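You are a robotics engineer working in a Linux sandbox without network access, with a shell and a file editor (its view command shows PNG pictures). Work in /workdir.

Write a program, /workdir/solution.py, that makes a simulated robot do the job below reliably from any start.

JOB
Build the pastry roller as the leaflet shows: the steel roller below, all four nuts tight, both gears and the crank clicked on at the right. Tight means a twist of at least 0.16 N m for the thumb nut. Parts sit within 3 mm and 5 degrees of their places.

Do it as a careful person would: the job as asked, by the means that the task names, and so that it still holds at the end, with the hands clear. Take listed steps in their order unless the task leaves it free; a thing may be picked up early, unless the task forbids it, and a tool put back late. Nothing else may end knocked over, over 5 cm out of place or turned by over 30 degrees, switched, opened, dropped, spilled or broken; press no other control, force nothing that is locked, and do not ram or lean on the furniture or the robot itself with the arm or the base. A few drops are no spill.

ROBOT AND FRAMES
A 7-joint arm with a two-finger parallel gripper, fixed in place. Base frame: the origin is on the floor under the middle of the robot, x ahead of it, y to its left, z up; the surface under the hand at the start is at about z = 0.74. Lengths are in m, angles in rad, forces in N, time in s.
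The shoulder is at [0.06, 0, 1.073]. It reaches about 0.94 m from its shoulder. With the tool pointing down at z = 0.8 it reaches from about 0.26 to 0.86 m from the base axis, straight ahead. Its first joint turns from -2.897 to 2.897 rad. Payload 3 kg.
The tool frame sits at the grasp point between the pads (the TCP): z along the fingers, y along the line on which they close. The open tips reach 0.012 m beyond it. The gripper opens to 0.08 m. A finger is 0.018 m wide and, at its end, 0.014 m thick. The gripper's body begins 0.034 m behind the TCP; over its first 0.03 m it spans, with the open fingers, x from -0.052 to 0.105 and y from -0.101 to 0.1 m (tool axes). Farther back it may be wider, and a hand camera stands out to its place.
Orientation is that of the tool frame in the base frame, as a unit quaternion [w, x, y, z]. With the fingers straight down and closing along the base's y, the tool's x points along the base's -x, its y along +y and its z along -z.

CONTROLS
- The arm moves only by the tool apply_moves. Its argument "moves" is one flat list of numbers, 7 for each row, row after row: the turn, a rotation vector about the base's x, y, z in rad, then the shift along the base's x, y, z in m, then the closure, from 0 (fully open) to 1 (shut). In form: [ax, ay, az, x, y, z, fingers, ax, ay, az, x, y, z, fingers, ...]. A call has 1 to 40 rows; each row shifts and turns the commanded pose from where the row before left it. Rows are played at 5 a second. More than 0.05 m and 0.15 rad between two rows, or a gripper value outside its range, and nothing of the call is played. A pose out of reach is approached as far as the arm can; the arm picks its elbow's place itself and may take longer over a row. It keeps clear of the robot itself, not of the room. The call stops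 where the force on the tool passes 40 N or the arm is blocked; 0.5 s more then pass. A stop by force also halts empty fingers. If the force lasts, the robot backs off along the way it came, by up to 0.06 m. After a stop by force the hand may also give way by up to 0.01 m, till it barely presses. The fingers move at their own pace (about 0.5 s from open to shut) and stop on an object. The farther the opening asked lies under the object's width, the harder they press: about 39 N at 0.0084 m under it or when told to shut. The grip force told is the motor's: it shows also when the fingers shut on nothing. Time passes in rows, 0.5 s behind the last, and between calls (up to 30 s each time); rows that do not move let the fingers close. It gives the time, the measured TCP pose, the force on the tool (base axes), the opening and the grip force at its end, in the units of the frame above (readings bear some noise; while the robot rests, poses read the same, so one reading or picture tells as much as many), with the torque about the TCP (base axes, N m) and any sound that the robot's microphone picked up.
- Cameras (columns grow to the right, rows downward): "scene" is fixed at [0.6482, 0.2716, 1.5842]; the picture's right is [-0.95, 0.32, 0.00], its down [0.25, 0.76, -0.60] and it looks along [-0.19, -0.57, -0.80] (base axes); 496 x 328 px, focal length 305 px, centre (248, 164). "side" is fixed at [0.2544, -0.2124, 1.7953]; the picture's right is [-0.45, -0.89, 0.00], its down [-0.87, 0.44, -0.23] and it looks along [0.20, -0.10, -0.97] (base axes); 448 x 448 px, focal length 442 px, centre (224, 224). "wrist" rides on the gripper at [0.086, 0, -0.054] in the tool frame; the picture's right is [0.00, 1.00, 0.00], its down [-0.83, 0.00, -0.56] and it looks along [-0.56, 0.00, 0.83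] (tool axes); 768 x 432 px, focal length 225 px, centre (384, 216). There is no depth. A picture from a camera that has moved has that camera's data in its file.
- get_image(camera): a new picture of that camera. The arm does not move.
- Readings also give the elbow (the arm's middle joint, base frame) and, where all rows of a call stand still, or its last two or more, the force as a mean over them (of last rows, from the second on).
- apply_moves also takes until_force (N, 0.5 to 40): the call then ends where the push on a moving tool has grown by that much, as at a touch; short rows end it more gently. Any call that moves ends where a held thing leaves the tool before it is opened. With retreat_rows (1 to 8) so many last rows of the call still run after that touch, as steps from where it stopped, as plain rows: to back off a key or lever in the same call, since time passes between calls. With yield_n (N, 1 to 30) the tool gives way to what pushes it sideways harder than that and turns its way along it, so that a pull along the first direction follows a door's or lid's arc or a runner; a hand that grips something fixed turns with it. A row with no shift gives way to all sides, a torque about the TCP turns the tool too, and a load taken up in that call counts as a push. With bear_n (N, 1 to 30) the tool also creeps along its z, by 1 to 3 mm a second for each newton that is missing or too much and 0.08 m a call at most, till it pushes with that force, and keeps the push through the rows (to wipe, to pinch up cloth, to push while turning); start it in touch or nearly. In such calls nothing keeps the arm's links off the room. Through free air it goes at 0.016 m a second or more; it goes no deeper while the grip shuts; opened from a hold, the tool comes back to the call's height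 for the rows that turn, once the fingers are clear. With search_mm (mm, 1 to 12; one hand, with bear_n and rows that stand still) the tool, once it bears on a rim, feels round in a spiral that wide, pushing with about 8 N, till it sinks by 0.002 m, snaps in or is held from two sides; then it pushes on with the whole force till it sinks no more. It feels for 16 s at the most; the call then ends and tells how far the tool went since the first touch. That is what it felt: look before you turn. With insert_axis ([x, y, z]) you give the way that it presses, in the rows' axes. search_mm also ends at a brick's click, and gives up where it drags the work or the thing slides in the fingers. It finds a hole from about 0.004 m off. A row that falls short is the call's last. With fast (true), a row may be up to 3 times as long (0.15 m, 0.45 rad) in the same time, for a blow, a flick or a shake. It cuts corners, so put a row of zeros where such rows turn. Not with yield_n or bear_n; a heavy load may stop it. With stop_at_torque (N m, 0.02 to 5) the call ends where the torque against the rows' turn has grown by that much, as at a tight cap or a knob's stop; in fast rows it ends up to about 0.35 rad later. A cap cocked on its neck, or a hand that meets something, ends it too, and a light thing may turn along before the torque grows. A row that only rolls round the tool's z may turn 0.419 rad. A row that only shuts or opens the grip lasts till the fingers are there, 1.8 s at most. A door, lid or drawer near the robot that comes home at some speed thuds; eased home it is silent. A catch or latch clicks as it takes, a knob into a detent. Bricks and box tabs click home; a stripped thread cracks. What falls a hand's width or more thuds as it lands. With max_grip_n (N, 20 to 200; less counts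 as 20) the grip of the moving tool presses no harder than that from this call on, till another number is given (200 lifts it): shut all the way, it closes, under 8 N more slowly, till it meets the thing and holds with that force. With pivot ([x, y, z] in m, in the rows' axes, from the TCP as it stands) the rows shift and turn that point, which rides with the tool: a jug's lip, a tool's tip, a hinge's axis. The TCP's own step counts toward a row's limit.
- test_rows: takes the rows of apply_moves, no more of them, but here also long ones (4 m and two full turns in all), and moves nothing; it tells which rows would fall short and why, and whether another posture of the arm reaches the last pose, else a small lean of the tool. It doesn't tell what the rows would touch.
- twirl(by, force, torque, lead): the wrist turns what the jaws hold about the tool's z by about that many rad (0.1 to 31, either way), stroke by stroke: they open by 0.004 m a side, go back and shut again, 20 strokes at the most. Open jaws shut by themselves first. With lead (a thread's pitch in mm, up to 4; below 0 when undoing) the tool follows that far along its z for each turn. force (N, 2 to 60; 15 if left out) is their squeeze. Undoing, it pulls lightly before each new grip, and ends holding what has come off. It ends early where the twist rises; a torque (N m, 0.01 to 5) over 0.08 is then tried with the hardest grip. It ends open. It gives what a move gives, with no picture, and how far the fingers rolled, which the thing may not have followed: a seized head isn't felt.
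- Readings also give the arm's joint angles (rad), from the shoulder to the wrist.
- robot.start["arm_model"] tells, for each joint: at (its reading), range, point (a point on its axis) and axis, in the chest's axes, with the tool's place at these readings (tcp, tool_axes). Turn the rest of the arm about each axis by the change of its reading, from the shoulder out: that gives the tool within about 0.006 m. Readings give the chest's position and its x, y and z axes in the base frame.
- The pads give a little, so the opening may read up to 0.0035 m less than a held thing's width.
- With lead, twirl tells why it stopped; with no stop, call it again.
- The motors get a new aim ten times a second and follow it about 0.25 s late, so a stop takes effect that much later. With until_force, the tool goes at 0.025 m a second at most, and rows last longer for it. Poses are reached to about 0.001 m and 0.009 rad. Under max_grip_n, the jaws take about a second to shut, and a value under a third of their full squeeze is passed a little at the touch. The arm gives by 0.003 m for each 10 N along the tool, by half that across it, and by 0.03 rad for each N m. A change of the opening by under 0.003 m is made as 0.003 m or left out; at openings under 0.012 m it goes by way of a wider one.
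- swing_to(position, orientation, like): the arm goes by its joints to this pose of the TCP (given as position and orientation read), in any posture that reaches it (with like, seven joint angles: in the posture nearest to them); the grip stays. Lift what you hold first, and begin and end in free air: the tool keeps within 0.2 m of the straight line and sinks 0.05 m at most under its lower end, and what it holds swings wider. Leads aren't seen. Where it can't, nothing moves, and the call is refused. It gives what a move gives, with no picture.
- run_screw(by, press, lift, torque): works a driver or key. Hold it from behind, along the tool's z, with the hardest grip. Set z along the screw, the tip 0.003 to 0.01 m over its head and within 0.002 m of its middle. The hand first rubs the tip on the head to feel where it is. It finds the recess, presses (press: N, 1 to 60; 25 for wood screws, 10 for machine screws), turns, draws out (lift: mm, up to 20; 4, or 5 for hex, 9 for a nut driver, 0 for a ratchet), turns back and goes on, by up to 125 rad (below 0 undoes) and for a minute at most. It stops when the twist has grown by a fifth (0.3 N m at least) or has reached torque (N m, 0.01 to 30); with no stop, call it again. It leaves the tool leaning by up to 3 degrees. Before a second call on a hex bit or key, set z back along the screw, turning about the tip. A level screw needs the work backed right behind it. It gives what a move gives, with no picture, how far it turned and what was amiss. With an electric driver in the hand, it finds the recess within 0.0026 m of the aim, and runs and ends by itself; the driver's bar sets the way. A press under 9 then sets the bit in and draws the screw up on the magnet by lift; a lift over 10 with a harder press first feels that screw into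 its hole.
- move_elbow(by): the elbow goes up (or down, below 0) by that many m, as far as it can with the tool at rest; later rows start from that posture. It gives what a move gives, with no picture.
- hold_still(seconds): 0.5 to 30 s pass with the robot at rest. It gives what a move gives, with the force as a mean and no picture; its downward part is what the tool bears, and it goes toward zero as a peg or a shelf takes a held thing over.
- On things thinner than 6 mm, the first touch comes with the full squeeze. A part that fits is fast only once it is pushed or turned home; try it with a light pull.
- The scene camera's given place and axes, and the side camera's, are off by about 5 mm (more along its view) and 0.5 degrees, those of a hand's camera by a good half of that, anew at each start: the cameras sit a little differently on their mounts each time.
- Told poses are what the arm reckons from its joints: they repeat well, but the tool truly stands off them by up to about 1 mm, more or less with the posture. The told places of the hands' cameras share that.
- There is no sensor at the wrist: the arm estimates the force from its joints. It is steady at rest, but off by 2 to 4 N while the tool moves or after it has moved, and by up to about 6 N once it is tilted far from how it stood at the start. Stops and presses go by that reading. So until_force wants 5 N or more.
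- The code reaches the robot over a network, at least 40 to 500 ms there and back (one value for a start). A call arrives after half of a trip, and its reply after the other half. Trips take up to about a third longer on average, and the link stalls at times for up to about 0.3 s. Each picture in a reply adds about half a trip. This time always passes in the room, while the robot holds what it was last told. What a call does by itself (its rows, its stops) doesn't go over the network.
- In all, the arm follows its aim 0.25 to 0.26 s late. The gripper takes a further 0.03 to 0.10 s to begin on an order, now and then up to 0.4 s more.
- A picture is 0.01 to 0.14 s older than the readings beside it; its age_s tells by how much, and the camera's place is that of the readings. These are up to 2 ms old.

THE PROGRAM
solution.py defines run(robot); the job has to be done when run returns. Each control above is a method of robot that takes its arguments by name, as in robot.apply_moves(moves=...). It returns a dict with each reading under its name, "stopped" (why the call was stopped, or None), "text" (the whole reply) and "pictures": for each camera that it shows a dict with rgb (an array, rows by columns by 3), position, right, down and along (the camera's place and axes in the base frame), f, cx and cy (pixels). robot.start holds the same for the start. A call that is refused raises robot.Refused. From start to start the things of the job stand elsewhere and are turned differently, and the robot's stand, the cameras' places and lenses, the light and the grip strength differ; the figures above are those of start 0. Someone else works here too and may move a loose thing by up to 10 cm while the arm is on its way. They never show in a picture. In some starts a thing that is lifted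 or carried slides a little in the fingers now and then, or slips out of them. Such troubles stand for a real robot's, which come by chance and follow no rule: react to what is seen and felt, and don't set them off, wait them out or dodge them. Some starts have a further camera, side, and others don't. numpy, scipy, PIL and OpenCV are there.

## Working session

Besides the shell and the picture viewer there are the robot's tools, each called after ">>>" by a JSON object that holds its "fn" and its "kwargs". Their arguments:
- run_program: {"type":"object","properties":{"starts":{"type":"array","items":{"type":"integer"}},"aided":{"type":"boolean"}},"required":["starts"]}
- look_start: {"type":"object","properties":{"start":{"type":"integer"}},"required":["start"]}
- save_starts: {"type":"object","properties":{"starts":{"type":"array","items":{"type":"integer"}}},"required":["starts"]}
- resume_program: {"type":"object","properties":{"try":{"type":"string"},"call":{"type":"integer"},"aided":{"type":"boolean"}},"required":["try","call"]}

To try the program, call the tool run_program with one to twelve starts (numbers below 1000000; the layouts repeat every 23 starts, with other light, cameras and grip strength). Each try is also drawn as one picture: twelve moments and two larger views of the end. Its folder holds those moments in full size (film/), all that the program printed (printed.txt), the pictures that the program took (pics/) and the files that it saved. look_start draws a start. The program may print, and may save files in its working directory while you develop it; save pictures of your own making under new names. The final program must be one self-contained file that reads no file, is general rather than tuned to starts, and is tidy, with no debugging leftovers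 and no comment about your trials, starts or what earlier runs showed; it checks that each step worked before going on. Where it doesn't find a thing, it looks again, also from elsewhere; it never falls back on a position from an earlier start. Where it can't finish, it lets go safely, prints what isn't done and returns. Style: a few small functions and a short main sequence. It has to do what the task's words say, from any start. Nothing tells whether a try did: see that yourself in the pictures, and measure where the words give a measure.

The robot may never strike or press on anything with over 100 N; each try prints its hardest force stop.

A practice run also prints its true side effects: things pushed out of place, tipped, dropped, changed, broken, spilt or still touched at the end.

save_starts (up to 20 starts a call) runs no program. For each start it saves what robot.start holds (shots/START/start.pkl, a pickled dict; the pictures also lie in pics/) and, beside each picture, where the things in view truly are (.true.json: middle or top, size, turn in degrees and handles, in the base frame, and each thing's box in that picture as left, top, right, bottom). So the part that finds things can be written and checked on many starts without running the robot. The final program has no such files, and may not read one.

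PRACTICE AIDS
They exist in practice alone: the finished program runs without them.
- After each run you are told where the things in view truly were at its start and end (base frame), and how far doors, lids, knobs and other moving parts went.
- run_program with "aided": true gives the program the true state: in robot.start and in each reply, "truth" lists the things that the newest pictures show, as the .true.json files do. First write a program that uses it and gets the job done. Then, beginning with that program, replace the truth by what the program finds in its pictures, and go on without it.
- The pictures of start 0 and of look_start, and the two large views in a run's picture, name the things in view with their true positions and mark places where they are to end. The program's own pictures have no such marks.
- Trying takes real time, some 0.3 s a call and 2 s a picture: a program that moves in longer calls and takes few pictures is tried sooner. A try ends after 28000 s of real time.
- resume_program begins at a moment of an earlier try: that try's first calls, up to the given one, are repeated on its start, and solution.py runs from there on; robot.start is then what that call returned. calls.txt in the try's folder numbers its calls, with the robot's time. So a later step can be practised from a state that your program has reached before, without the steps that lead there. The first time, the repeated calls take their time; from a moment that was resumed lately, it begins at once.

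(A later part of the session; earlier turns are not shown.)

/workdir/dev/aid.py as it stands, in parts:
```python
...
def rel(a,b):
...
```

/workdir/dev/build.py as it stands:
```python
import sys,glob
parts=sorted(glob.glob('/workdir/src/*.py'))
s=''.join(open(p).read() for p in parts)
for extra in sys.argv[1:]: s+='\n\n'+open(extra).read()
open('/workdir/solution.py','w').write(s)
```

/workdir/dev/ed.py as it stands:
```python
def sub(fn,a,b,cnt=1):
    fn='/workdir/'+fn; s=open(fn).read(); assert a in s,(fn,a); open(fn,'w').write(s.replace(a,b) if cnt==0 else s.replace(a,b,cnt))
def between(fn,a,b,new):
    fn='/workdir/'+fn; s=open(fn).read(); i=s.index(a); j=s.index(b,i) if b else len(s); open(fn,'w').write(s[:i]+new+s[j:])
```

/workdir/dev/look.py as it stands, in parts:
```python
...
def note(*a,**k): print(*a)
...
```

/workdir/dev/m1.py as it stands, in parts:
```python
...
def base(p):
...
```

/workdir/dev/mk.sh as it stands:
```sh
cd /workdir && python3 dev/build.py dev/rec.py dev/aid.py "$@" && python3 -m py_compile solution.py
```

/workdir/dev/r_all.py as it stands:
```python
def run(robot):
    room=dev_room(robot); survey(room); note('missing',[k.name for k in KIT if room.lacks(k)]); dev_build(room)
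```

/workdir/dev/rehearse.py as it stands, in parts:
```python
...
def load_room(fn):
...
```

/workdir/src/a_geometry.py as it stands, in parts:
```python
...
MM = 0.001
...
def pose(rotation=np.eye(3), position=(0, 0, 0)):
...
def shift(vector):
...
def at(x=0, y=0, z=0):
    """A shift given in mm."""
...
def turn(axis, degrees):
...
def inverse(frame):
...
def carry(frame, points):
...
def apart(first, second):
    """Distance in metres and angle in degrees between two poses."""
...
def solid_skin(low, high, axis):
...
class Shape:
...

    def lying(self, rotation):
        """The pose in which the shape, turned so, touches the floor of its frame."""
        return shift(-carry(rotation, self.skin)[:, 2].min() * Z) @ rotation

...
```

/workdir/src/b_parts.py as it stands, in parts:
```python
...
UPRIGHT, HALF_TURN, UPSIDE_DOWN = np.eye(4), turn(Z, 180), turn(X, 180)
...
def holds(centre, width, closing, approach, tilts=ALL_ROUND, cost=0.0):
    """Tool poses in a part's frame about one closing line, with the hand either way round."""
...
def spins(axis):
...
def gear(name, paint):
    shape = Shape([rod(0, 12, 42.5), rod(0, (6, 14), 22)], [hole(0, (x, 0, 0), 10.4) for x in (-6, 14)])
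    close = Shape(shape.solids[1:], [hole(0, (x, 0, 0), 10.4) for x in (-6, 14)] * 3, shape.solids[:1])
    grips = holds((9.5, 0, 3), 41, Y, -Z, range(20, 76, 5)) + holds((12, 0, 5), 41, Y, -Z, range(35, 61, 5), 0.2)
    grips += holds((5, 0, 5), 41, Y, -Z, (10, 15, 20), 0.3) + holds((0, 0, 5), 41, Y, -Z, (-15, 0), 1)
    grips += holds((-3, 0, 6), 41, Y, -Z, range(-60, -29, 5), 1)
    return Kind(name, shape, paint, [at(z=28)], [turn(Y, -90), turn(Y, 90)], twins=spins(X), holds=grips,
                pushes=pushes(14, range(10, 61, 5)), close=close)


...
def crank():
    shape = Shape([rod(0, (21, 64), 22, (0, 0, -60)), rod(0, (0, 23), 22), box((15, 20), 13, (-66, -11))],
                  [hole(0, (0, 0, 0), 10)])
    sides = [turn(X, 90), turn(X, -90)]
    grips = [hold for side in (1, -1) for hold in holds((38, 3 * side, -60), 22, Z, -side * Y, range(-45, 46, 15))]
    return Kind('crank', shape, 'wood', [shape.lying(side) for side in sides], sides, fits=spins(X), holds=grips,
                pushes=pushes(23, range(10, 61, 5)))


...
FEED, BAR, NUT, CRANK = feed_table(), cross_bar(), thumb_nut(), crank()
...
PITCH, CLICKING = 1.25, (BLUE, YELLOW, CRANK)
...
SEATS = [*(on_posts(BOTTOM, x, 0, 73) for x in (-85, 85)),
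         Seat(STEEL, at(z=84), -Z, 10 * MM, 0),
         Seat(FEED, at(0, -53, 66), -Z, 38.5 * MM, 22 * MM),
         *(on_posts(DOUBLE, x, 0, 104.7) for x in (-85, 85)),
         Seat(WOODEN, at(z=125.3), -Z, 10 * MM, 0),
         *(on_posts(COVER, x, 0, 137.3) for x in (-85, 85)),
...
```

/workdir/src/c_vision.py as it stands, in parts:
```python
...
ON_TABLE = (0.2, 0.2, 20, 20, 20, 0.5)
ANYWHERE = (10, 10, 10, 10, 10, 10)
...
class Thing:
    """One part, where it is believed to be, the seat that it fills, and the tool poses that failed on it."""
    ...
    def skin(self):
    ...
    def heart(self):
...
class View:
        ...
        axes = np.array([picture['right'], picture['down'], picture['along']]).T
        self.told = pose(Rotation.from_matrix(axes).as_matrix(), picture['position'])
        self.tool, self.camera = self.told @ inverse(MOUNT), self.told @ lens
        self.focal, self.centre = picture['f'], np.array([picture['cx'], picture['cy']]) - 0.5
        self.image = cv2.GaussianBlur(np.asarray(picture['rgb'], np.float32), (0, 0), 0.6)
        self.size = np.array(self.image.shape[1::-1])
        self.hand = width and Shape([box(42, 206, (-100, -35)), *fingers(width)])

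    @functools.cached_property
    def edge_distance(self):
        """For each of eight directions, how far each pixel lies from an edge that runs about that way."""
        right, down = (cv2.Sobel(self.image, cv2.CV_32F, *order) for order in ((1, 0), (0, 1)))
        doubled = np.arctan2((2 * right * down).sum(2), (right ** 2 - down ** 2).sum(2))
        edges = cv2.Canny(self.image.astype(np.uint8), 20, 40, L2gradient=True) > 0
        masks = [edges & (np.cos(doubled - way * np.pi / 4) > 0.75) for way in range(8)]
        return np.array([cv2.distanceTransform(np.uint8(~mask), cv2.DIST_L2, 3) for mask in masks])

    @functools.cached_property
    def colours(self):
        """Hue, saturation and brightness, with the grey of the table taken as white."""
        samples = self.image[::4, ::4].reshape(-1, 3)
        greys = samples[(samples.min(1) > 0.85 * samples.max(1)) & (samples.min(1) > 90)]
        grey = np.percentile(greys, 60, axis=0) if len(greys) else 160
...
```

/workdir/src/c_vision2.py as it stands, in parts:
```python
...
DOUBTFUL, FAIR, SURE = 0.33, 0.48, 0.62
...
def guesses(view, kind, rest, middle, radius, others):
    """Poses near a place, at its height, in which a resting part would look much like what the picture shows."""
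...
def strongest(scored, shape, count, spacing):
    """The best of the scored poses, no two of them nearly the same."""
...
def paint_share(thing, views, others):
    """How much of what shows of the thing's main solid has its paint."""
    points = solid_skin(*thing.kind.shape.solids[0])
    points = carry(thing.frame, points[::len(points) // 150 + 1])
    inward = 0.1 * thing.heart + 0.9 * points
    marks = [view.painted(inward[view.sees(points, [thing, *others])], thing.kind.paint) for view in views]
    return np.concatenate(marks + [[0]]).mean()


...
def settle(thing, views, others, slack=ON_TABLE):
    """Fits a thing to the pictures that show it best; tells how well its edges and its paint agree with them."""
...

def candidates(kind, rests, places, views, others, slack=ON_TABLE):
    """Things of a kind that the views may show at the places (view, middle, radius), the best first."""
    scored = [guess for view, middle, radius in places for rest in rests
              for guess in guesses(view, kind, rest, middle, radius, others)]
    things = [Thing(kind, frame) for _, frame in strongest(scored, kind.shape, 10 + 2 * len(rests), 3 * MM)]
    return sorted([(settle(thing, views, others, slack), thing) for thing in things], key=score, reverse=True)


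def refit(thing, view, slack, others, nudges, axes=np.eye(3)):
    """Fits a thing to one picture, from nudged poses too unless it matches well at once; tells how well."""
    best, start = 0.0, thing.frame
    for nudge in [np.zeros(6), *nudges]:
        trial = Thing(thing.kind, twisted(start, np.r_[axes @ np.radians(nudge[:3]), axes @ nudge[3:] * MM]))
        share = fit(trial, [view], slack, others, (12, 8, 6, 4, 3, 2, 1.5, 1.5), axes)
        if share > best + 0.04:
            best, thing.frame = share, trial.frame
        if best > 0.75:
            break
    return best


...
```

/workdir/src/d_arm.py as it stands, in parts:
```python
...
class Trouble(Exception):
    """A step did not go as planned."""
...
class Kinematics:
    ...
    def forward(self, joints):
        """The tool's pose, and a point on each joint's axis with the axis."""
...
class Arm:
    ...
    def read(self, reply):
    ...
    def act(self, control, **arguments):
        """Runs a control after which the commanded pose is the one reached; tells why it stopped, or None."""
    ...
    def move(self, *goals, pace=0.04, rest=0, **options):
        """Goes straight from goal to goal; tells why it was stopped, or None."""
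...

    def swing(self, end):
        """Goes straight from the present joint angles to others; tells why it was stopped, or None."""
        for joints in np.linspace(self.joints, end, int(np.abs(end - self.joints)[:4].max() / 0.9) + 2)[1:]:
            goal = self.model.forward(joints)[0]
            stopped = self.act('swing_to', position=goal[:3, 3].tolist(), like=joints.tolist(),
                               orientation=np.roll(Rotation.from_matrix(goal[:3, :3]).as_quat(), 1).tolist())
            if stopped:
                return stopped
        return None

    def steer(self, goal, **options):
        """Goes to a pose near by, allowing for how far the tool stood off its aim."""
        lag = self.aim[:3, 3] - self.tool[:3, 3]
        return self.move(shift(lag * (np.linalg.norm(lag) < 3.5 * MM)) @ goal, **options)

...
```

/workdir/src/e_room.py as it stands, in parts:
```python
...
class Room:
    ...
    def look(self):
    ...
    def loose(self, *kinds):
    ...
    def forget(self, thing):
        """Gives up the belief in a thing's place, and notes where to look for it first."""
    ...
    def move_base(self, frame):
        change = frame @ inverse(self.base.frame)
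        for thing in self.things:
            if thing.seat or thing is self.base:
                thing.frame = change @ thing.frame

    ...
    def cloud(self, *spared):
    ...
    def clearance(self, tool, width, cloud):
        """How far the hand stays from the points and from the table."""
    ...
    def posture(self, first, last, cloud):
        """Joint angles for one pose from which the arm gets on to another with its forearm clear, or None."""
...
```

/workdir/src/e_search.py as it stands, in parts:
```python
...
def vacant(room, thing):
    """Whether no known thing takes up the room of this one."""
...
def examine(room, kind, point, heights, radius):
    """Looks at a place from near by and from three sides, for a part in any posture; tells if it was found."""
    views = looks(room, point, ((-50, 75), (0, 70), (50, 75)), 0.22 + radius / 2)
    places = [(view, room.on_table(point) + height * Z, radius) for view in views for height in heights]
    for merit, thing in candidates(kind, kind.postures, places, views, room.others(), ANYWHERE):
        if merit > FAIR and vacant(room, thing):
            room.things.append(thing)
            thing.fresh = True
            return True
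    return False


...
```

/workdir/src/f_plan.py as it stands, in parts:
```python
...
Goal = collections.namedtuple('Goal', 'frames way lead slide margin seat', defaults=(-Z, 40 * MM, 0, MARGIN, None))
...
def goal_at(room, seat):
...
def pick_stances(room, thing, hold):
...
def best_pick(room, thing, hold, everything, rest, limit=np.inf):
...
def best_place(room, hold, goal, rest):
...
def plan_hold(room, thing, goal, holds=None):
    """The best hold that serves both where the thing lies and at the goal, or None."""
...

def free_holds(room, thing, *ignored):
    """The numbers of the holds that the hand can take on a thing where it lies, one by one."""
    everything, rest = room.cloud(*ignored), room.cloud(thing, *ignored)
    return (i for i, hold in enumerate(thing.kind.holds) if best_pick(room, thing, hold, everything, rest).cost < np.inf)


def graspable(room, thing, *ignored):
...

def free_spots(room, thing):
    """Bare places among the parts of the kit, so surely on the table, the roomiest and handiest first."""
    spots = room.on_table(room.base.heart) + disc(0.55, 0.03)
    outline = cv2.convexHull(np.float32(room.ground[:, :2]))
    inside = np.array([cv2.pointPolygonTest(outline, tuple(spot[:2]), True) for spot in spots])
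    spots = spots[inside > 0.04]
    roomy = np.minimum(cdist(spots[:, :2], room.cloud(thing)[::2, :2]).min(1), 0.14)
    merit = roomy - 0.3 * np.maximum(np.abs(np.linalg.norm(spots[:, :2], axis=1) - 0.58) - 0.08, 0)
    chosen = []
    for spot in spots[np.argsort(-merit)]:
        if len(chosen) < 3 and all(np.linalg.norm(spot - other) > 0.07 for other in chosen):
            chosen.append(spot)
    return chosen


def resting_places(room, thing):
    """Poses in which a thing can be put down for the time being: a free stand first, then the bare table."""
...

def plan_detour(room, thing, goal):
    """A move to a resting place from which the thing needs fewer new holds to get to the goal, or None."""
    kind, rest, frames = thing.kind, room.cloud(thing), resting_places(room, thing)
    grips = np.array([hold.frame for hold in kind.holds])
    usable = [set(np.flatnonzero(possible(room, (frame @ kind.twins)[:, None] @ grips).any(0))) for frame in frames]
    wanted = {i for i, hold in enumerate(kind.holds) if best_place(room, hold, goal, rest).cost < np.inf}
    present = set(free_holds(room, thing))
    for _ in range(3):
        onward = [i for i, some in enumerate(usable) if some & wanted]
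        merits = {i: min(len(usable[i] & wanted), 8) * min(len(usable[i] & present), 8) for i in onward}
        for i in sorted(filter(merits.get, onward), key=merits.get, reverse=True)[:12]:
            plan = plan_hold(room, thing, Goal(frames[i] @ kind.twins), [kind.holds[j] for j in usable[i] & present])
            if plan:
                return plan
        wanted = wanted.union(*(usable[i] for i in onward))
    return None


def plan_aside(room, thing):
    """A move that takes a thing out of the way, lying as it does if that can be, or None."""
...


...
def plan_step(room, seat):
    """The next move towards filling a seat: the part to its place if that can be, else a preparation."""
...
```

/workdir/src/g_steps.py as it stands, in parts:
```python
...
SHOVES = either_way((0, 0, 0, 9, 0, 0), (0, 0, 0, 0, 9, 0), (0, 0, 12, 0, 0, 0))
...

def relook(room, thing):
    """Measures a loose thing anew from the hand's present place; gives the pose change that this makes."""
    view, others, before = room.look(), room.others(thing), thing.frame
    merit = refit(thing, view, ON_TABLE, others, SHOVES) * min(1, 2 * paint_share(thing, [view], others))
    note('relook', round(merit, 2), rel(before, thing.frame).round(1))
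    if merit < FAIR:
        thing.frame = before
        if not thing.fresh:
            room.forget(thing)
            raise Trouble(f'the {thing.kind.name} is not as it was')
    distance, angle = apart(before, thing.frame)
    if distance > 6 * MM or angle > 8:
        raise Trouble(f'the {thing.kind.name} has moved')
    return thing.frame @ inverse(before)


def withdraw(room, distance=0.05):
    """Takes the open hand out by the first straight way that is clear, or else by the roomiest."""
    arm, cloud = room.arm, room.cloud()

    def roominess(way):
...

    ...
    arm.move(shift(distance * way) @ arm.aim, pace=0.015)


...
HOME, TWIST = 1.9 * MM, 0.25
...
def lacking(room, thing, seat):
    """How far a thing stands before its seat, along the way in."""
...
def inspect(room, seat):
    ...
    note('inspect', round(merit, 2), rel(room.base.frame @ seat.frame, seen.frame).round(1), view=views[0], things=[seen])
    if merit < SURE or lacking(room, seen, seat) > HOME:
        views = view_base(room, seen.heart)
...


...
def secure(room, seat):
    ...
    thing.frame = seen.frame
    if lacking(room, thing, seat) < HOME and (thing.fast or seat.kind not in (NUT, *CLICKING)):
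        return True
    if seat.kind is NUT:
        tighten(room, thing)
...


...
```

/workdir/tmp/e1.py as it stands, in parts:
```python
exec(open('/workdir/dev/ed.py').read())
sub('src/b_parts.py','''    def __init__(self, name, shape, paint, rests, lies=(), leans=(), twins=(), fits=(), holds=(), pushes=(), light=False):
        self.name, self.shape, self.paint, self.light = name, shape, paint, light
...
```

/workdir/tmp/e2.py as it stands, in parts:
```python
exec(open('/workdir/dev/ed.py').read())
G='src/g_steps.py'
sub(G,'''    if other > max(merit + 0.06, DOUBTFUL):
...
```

```bash
cd /workdir; cat > tmp/e3.py <<'E'
exec(open('/workdir/dev/ed.py').read())
G='src/g_steps.py'
sub('src/e_room.py','change = frame @ inverse(self.base.frame)','change = frame @ np.linalg.inv(self.base.frame)')
sub('src/b_parts.py','''    grips = [hold for side in (1, -1) for hold in holds((38, 3 * side, -60), 22, Z, -side * Y, range(-45, 46, 15))]
''','''    grips = [hold._replace(frame=at(z=-60) @ turn(X, spin) @ hold.frame) for spin in range(0, 360, 45)
             for up in (4, 7) for hold in holds((39, 0, up), 22, Y, -Z, range(-45, 46, 15), up / 6)]
''')
sub('src/b_parts.py',"[turn(Y, -90), turn(Y, 90)], twins=spins(X)","[UPRIGHT, turn(Y, -90), turn(Y, 90)], twins=spins(X)")
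sub('src/b_parts.py','''    def lying(self''','''    @functools.cached_property
    def spots(self):
        """Scattered points on the first solid."""
        points = solid_skin(*self.solids[0])
        return points[np.arange(150) * 7919 % len(points)]

    def lying(self''')
sub('src/c_vision2.py','''    points = solid_skin(*thing.kind.shape.solids[0])
    points = carry(thing.frame, points[::len(points) // 150 + 1])
''','''    points = carry(thing.frame, thing.kind.shape.spots)
''')
between('src/d_arm.py','    def swing(self','    def steer','''    def swing(self, end):
        """Goes straight from the present joint angles to others; tells why it was stopped, or None."""
        for joints in np.linspace(self.joints, end, int(np.abs(end - self.joints)[:4].max() / 0.9) + 2)[1:]:
            goal = self.model.forward(joints)[0]
            try:
                stopped = self.act('swing_to', position=goal[:3, 3].tolist(), like=joints.tolist(),
                                   orientation=np.roll(Rotation.from_matrix(goal[:3, :3]).as_quat(), 1).tolist())
            except Blocked:
                stopped = self.move(*(self.model.forward(step)[0] for step in np.linspace(self.joints, joints, 12)[1:]))
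            if stopped:
                return stopped
        return None

''')
between(G,'def relook','def withdraw','''def relook(room, thing):
    """Measures a loose thing anew from the hand's present place; gives the pose change that this makes."""
    view, others, before = room.look(), room.others(thing), thing.frame
    merit = refit(thing, view, ON_TABLE, others, SHOVES) * np.clip(2 * paint_share(thing, [view], others), 0.6, 1)
    thing.frame = min(thing.frame @ thing.kind.twins, key=lambda frame: apart(before, frame)[1])
    note('relook', round(merit, 2), rel(before, thing.frame).round(1))
    distance, angle = apart(before, thing.frame)
    moved = distance > 6 * MM or angle > 8
    if merit < (FAIR if moved else DOUBTFUL):
        thing.frame = before
        if not thing.fresh:
            room.forget(thing)
            raise Trouble(f'the {thing.kind.name} is not as it was')
    elif moved:
        raise Trouble(f'the {thing.kind.name} has moved')
    return thing.frame @ inverse(before)


''')
sub(G,'''    if merit < SURE or lacking(room, seen, seat) > HOME:''','''    if merit < SURE or lacking(room, seen, seat) > HOME * (1 + (seat.kind in CLICKING)):''')
sub(G,'''    if lacking(room, thing, seat) < HOME and (thing.fast or seat.kind not in (NUT, *CLICKING)):
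        return True
''','''    if seat.kind in CLICKING and thing.fast:
        return True
    if lacking(room, thing, seat) < HOME and (thing.fast or seat.kind not in (NUT, *CLICKING)):
        return True
''')
F='src/f_plan.py'
between(F,'def free_holds','def free_spots','''def graspable(room, thing, *ignored, holds=None):
    """Whether the hand can take one of the holds on a thing where it lies."""
    rest = room.cloud(thing, *ignored)
    everything = np.vstack([rest, thing.skin])
    return any(best_pick(room, thing, hold, everything, rest).cost < np.inf for hold in holds or thing.kind.holds)


''')
between(F,'def plan_detour','def plan_aside','''def plan_detour(room, thing, goal):
    """The first move of the shortest way to the goal over resting places, or None."""
    kind, rest = thing.kind, room.cloud(thing)
    stops = [Thing(kind, frame) for frame in resting_places(room, thing)] if graspable(room, thing) else []
    for _ in range(3):
        wanted = [hold for hold in kind.holds if best_place(room, hold, goal, rest).cost < np.inf]
        onward = [stop for stop in stops if wanted and graspable(room, stop, thing, holds=wanted)]
        if not onward:
            return None
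        goal = Goal(np.vstack([stop.frame @ kind.twins for stop in onward]))
        plan, stops = plan_hold(room, thing, goal), [stop for stop in stops if stop not in onward]
        if plan:
            return plan
    return None


''')
E
python3 tmp/e3.py; cat > tmp/t15.py <<'E'
exec(open('/workdir/dev/look.py').read().split("if __name__")[0])
import cProfile
def fix(room):
    for t in room.things: t.frame=pose(Rotation.from_matrix(t.frame[:3,:3]).as_matrix(),t.frame[:3,3])
def chain(room,seat):
    fix(room)
    for k in range(5):
        t0=time.time(); plan=plan_step(room,seat)
        if not plan: print('NONE',time.time()-t0); return
        plan.thing.frame=plan.place.tool@inverse(plan.hold.frame)
        print(plan.thing.kind.name,bool(plan.goal.seat),round(plan.cost,1),rel(np.eye(4),plan.hold.frame).round(0),plan.thing.frame[2,:3].round(1),f'{time.time()-t0:.0f}s',flush=True)
        if plan.goal.seat: return
if __name__=='__main__':
  for s,f,i in ((5,'state_17',17),(7,'state_17',17),(8,'state_end',15),(3,'state_8',8)):
    print(s); chain(load_room(_g.glob(f'/workdir/runs/029_start{s}/{f}_*')[0]),SEATS[i])
E
OMP_NUM_THREADS=1 timeout 550 python3 tmp/t15.py; grep -A40 "SEAT 11" runs/029_start10/log.txt | grep -E "went|plan|TROUBLE|base" | cut -c1-110
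```

```text
5
crank True 1.8 [ 89. -12. -12.  39.   4. -60.] [-0.  1.  0.] 1s
7
NONE 8.764854192733765
8
NONE 20.71665096282959
3
bearing cover False 5.7 [ 12. -12.  89.   0.  15.  -7.] [0. 1. 0.] 14s
bearing cover False 0.8 [ 69. -69.  69.   0.  15.   7.] [0. 1. 0.] 27s
bearing cover False 0.8 [ 69. -69.  69.   0.  15.   7.] [0. 1. 0.] 27s
bearing cover False 0.8 [ 69. -69.  69.   0.  15.   7.] [0. 1. 0.] 27s
bearing cover False 0.8 [ 69. -69.  69.   0.  15.   7.] [0. 1. 0.] 26s
#321 plan thumb nut True 0.3 [ 0. 180.  0.  0.  0.  6.] 
#333 base 0.69 0.69 [ 0.1 -0.4 -0.3 -0.1] [ 0.2 -0.4 -0.2 -0.1] 
#339 went 13.5 0.0 [-0.5, -1.0, 1.8] 0 
#342 went 7.2 0.0 [-0.3, -0.4, 1.2] 0 
#357 base 0.77 0.77 [-0.1 0.2 0.3 0.2] [-0.2 0.4 0.3 0.2] 
#368 plan thumb nut True 0.3 [ 0. 180.  0.  0.  0.  6.] 
#380 base 0.63 0.61 [ 0.1 -0.4 -0.1 0.1] [ 0.2 -0.5 -0.  0.1] 
#386 went 18.1 0.0 [-0.5, 1.8, 0.1] 0 
#389 went 12.3 0.0 [-0.6, 1.0, 1.5] 0 
#391 went 12.3 0.0 [-0.7, 0.4, 0.6] 0 
#393 went 12.4 0.0 [-1.4, 1.0, 1.4] 0 
#398 base 0.63 0.63 [ 0.1 -0. -0.2 0.1] [ 0.1 -0.1 -0.1 0.1] Traceback (most recent call last):
  File "/workdir/tmp/e3.py", line 9, in <module>
    sub('src/b_parts.py','''    def lying(self''','''    @functools.cached_property
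    ~~~^^^^^^^^^^^^^^^^^^^^^^^^^^^^^^^^^^^^^^^^^^^^^^^^^^^^^^^^^^^^^^^^^^^^^^^^^^^^
        def spots(self):
        ^^^^^^^^^^^^^^^^
    ...<3 lines>...
    
    
        def lying(self''')
        ^^^^^^^^^^^^^^^^^^
  File "<string>", line 2, in sub
AssertionError: ('/workdir/src/b_parts.py', '    def lying(self')
```

```bash
cd /workdir; python3 - <<'E'
s=open('tmp/e3.py').read()
i=s.index("sub('src/e_room.py'"); j=s.index("sub('src/b_parts.py','''    def lying")
s=s[:i]+s[j:].replace("sub('src/b_parts.py','''    def lying","sub('src/a_geometry.py','''    def lying",1)
exec(s)
E
OMP_NUM_THREADS=1 timeout 550 python3 tmp/t15.py; grep -A60 "SEAT 12" runs/029_start10/log.txt | grep -E "went|plan|TROUBLE|again" | cut -c1-110|head -24; grep -h went runs/029_*/log.txt | awk '$4==0.0 && $3>5 {print $3}' | sort -n | tr '\n' ' '
```

```text
5
crank True 1.8 [ 89. -12. -12.  39.   4. -60.] [-0.  1.  0.] 1s
7
NONE 9.405211687088013
8
NONE 24.85078001022339
3
bearing cover False 5.7 [ 12. -12.  89.   0.  15.  -7.] [0. 1. 0.] 39s
bearing cover True 3.1 [-101. -101.  -42.    0.    0.    7.] [-0.  0.  1.] 4s
#368 plan thumb nut True 0.3 [ 0. 180.  0.  0.  0.  6.] 
#386 went 18.1 0.0 [-0.5, 1.8, 0.1] 0 
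#389 went 12.3 0.0 [-0.6, 1.0, 1.5] 0 
#391 went 12.3 0.0 [-0.7, 0.4, 0.6] 0 
#393 went 12.4 0.0 [-1.4, 1.0, 1.4] 0 
#404 went 12.4 0.0 [0.0, 0.4, 0.3] 0 
#407 went 12.6 0.0 [0.0, 0.4, 0.3] 0 
#409 went 12.7 0.0 [0.3, 0.3, -0.2] 0 
#411 went 12.7 0.0 [0.2, 0.4, -0.2] 0 
#422 went 18.9 0.0 [-2.1, 1.0, 1.5] 0 
#425 went 12.7 0.0 [-3.2, 0.9, 0.8] 0 
#427 went 12.6 0.0 [-2.4, 0.2, -0.5] 0 
#429 went 12.6 0.0 [-1.5, 0.0, -0.3] 0 
#431 TROUBLE the thumb nut does not go on [100]
#438 plan thumb nut True 0.3 [ 0. 180.  0.  0.  0.  6.] 
#443 TROUBLE the thumb nut has moved [102]
#443 plan thumb nut True 0.3 [ 0. 180.  0.  0.  0.  6.] 
#461 went 7.1 0.0 [-1.8, -0.8, 1.3] 0 
#476 again 0.87 [-1.  0.6 0.  0. -0.2 7.7] [109]
6.6 7.1 7.1 7.2 7.2 7.3 7.5 7.6 7.7 7.8 8.1 8.1 8.1 8.2 8.2 8.4 8.9 9.0 9.5 12.3 12.3 12.4 12.4 12.6 12.6 12.6 12.7 12.7 12.7 13.5 13.5 13.7 13.9 14.2 14.3 14.3 14.8 15.0 15.1 18.1 18.9 
```

```bash
cd /workdir; cat > tmp/t16.py <<'E'
exec(open('/workdir/tmp/t15.py').read().split("if __name__")[0])
for s,f,i in ((7,'state_17',17),(8,'state_end',15)):
    room=load_room(_g.glob(f'/workdir/runs/029_start{s}/{f}_*')[0]); fix(room); seat=SEATS[i]; goal=goal_at(room,seat); th=room.loose(seat.kind)[0]
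    print(s,th.frame.round(3),np.linalg.norm(th.heart[:2]-room.arm.model.shoulder[:2]),sep='\n'); rest=room.cloud(th); ev=room.cloud()
    for h in th.kind.holds:
        st=pick_stances(room,th,h)
        if st:
            c=best_pick(room,th,h,ev,rest).cost
            if s==7 or c<np.inf: print(rel(np.eye(4),h.frame).round(0),len(st),round(st[0].cost,1),round(c,1),round(1000*room.clearance(st[0].tool,st[0].opening,ev),1),room.posture(st[0].tool,st[0].tool,ev) is not None)
E
OMP_NUM_THREADS=1 timeout 550 python3 tmp/t16.py | head -70
```

```text
Traceback (most recent call last):
  File "/workdir/tmp/t16.py", line 1, in <module>
    exec(open('/workdir/tmp/t15.py').read().split("if __name__")[0])
    ~~~~^^^^^^^^^^^^^^^^^^^^^^^^^^^^^^^^^^^^^^^^^^^^^^^^^^^^^^^^^^^^
  File "<string>", line 1
    exec(open('/workdir/dev/look.py').read().split("
                                                   ^
SyntaxError: unterminated string literal (detected at line 1)
```

```bash
cd /workdir; cat > dev/kit.py <<'E'
exec(open('/workdir/dev/look.py').read().replace("__name__=='__main__':\n    ims","False:\n    ims"))
def fix(room):
    for t in room.things: t.frame=pose(Rotation.from_matrix(t.frame[:3,:3]).as_matrix(),t.frame[:3,3])
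    return room
def state(run,tag): return fix(load_room(_g.glob(f'/workdir/runs/{run}/state_{tag}_*')[0]))
def chain(room,seat):
    for k in range(5):
        t0=time.time(); plan=plan_step(room,seat)
        if not plan: print('NONE',f'{time.time()-t0:.0f}s'); return False
        plan.thing.frame=plan.place.tool@inverse(plan.hold.frame)
        print(plan.thing.kind.name,bool(plan.goal.seat),round(plan.cost,1),rel(np.eye(4),plan.hold.frame).round(0),plan.thing.frame[2,:3].round(1),f'{time.time()-t0:.0f}s',flush=True)
        if plan.goal.seat: return True
E
sed -i "1s/.*/exec(open('\/workdir\/dev\/kit.py').read())/" tmp/t16.py; OMP_NUM_THREADS=1 timeout 550 python3 tmp/t16.py | head -70
```

```text
7
[[ 0.89 -0.   -0.45  0.74]
 [-0.45 -0.   -0.89  0.24]
 [ 0.    1.   -0.    0.75]
 [ 0.    0.    0.    1.  ]]
0.7960428320343873
[ 85.  35.  35.  39.   4. -60.] 1 1.0 inf -51.5 True
[ -30.  110. -110.   39.    4.  -60.] 1 0.7 inf -23.8 False
[ 88.  24.  24.  39.   4. -60.] 1 0.7 inf -23.8 False
[ -16.  119. -119.   39.    4.  -60.] 1 0.3 inf 2.6 False
[ 89.  12.  12.  39.   4. -60.] 1 0.3 inf 2.6 False
[  -0.  127. -127.   39.    4.  -60.] 1 0.0 inf 4.6 False
[ 90.   0.   0.  39.   4. -60.] 1 0.0 inf 4.6 False
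[ 85.  35.  35.  39.   7. -60.] 1 1.0 inf -51.8 True
[ -30.  110. -110.   39.    7.  -60.] 1 0.7 inf -22.3 False
[ 88.  24.  24.  39.   7. -60.] 1 0.7 inf -22.3 False
[ -16.  119. -119.   39.    7.  -60.] 1 0.3 inf 5.0 False
[ 89.  12.  12.  39.   7. -60.] 1 0.3 inf 5.0 False
[  -0.  127. -127.   39.    7.  -60.] 1 0.0 inf 5.0 False
[ 90.   0.   0.  39.   7. -60.] 1 0.0 inf 5.0 False
8
[[ 0.01 -0.17  0.99  0.57]
 [-0.03  0.98  0.17  0.59]
 [-1.   -0.03  0.    0.75]
 [ 0.    0.    0.    1.  ]]
0.783323359813764
```

```bash
cd /workdir; cat > tmp/t16.py <<'E'
exec(open('/workdir/dev/kit.py').read())
room=state('029_start8','end'); seat=SEATS[15]; th=room.loose(seat.kind)[0]; rest=room.cloud(th); ev=room.cloud(); print(th.frame[:3,3]*1000)
for h in th.kind.holds:
    st=pick_stances(room,th,h)
    if st: print(rel(np.eye(4),h.frame).round(0),len(st),[(round(1000*room.clearance(s.tool,s.opening,ev)),int(room.posture(s.tool,s.tool,ev) is not None)) for s in st])
E
OMP_NUM_THREADS=1 timeout 550 python3 tmp/t16.py | head -70
```

```text
[572.08 592.69 750.69]
```

```bash
cd /workdir; cat > tmp/e4.py <<'E'
exec(open('/workdir/dev/ed.py').read())
sub('src/b_parts.py','''range(-45, 46, 15), up / 6)]
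''','''range(-45, 46, 15), up / 6)]
    grips += [hold for side in (1, -1) for x, z, width in ((11.5, 0, 23), (17.5, -30, 5))
              for hold in holds((x, 7 * side, z), width, X, -side * Y, range(-45, 46, 15), 3)]
''')
between('src/c_vision2.py','def candidates','def refit','''def candidates(kind, rests, places, views, others, askew=False):
    """Things of a kind that the views may show at the places (view, middle, radius), as (merit, thing), best first."""
    scored = [guess for view, middle, radius in places for rest in rests
              for guess in guesses(view, kind, rest, middle, radius, others)]
    trials = [(Thing(kind, frame), slack) for _, frame in strongest(scored, kind.shape, 10 + 2 * len(rests), 3 * MM)
              for slack in [ON_TABLE] + [ANYWHERE] * askew]
    return sorted([(settle(thing, views, others, slack) - 0.04 * (slack is ANYWHERE), thing) for thing, slack in trials],
                  key=score, reverse=True)


''')
S='src/e_search.py'
sub(S,'''views, room.others(), ANYWHERE):
        if merit > FAIR and vacant(room, thing):
''','''views, room.others(), askew=True):
        thing.frame = shift(max(room.table - thing.skin[:, 2].min(), 0) * Z) @ thing.frame
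        if merit > FAIR and vacant(room, thing):
''')
sub(S,'''room.others(),
                                     ANYWHERE if thorough else ON_TABLE)]''','''room.others(), thorough)]''')
E
python3 tmp/e4.py; cat > tmp/t16.py <<'E'
exec(open('/workdir/dev/kit.py').read())
room=state('029_start8','end'); seat=SEATS[15]; th=room.loose(seat.kind)[0]; th.frame[2,3]=0.7545; chain(room,seat)
chain(state('029_start7','17'),SEATS[17])
E
OMP_NUM_THREADS=1 timeout 550 python3 tmp/t16.py | head -70
```

```text
yellow gear False 3.3 [  0. 145.   0.  -3.   0.   6.] [-0.  0.  1.] 43s
yellow gear True 4.3 [  -0. -170.   -0.    5.    0.    5.] [-0. -0.  1.] 13s
crank False 3.2 [ 69. -69.  69.  12.   7.   0.] [0. 1. 0.] 19s
crank True 5.8 [ 89. -12. -12.  39.   4. -60.] [-0.   0.7 -0.7] 2s
```

```bash
cd /workdir; ls runs/*/state_0_*.pkl runs/*/state*survey* runs/*/room*.pkl 2>/dev/null | tr '\n' ' '; ls runs | tr '\n' ' '; cat dev/truthroom.py
```

```text
runs/023_start1/state_survey.pkl runs/023_start2/state_survey.pkl runs/023_start23/state_survey.pkl runs/023_start32/state_survey.pkl runs/024_start32/state_0_35.pkl runs/024_start46/state_0_23.pkl runs/025_start46/state_0_45.pkl runs/025_start6/state_0_77.pkl runs/029_start0/state_0_87.pkl runs/029_start10/state_0_71.pkl runs/029_start3/state_0_49.pkl runs/029_start5/state_0_74.pkl runs/029_start7/state_0_72.pkl runs/029_start8/state_0_91.pkl 002_start1 004_start0 005_start0 006_start0 007_start0 008_start0 008_start1 009_start0 010_start23 011_start23 012_start23 013_start23 014_start23 015_start23 016_start23 017_start10 017_start12 017_start14 017_start16 017_start2 017_start4 017_start5 017_start9 018_start46 019_start46 020_start46 021_start46 022_start9 023_start1 023_start2 023_start23 023_start32 024_start32 024_start46 025_start46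 025_start6 025_start8 026_start6 027_start6 028_start6 029_start0 029_start10 029_start3 029_start5 029_start7 029_start8 exec(open('/workdir/dev/rehearse.py').read().replace("__name__=='__main__'","False"))
def truth_things(s):
    T={}
    for f in _g.glob(f'/workdir/shots/{s}/pics/*.true.json'):
        for t in json.load(open(f))['things']: T[(t['name'],tuple(np.round(t['centre'],2)))]=t
    return list(T.values())
def truth_room(s):
    st=pickle.load(open(f'/workdir/shots/{s}/start.pkl','rb')); room=Room(Fake(st))
    for t in truth_things(s):
        th=from_truth(t)
        if th is None: continue
        if th.kind in (STEEL,WOODEN): th.frame=th.frame@turn(Z,90)@at(x=-(20.5 if th.kind is STEEL else 8.5))
        if th.kind in (BLUE,YELLOW): th.frame=th.frame@turn(Z,90)@at(x=-4)
        room.things.append(th)
        if th.kind is BASE: room.base=th
    return room
```

```bash
cd /workdir; sh dev/mk.sh dev/full.py dev/r_all.py
```

```text
(no output)
```

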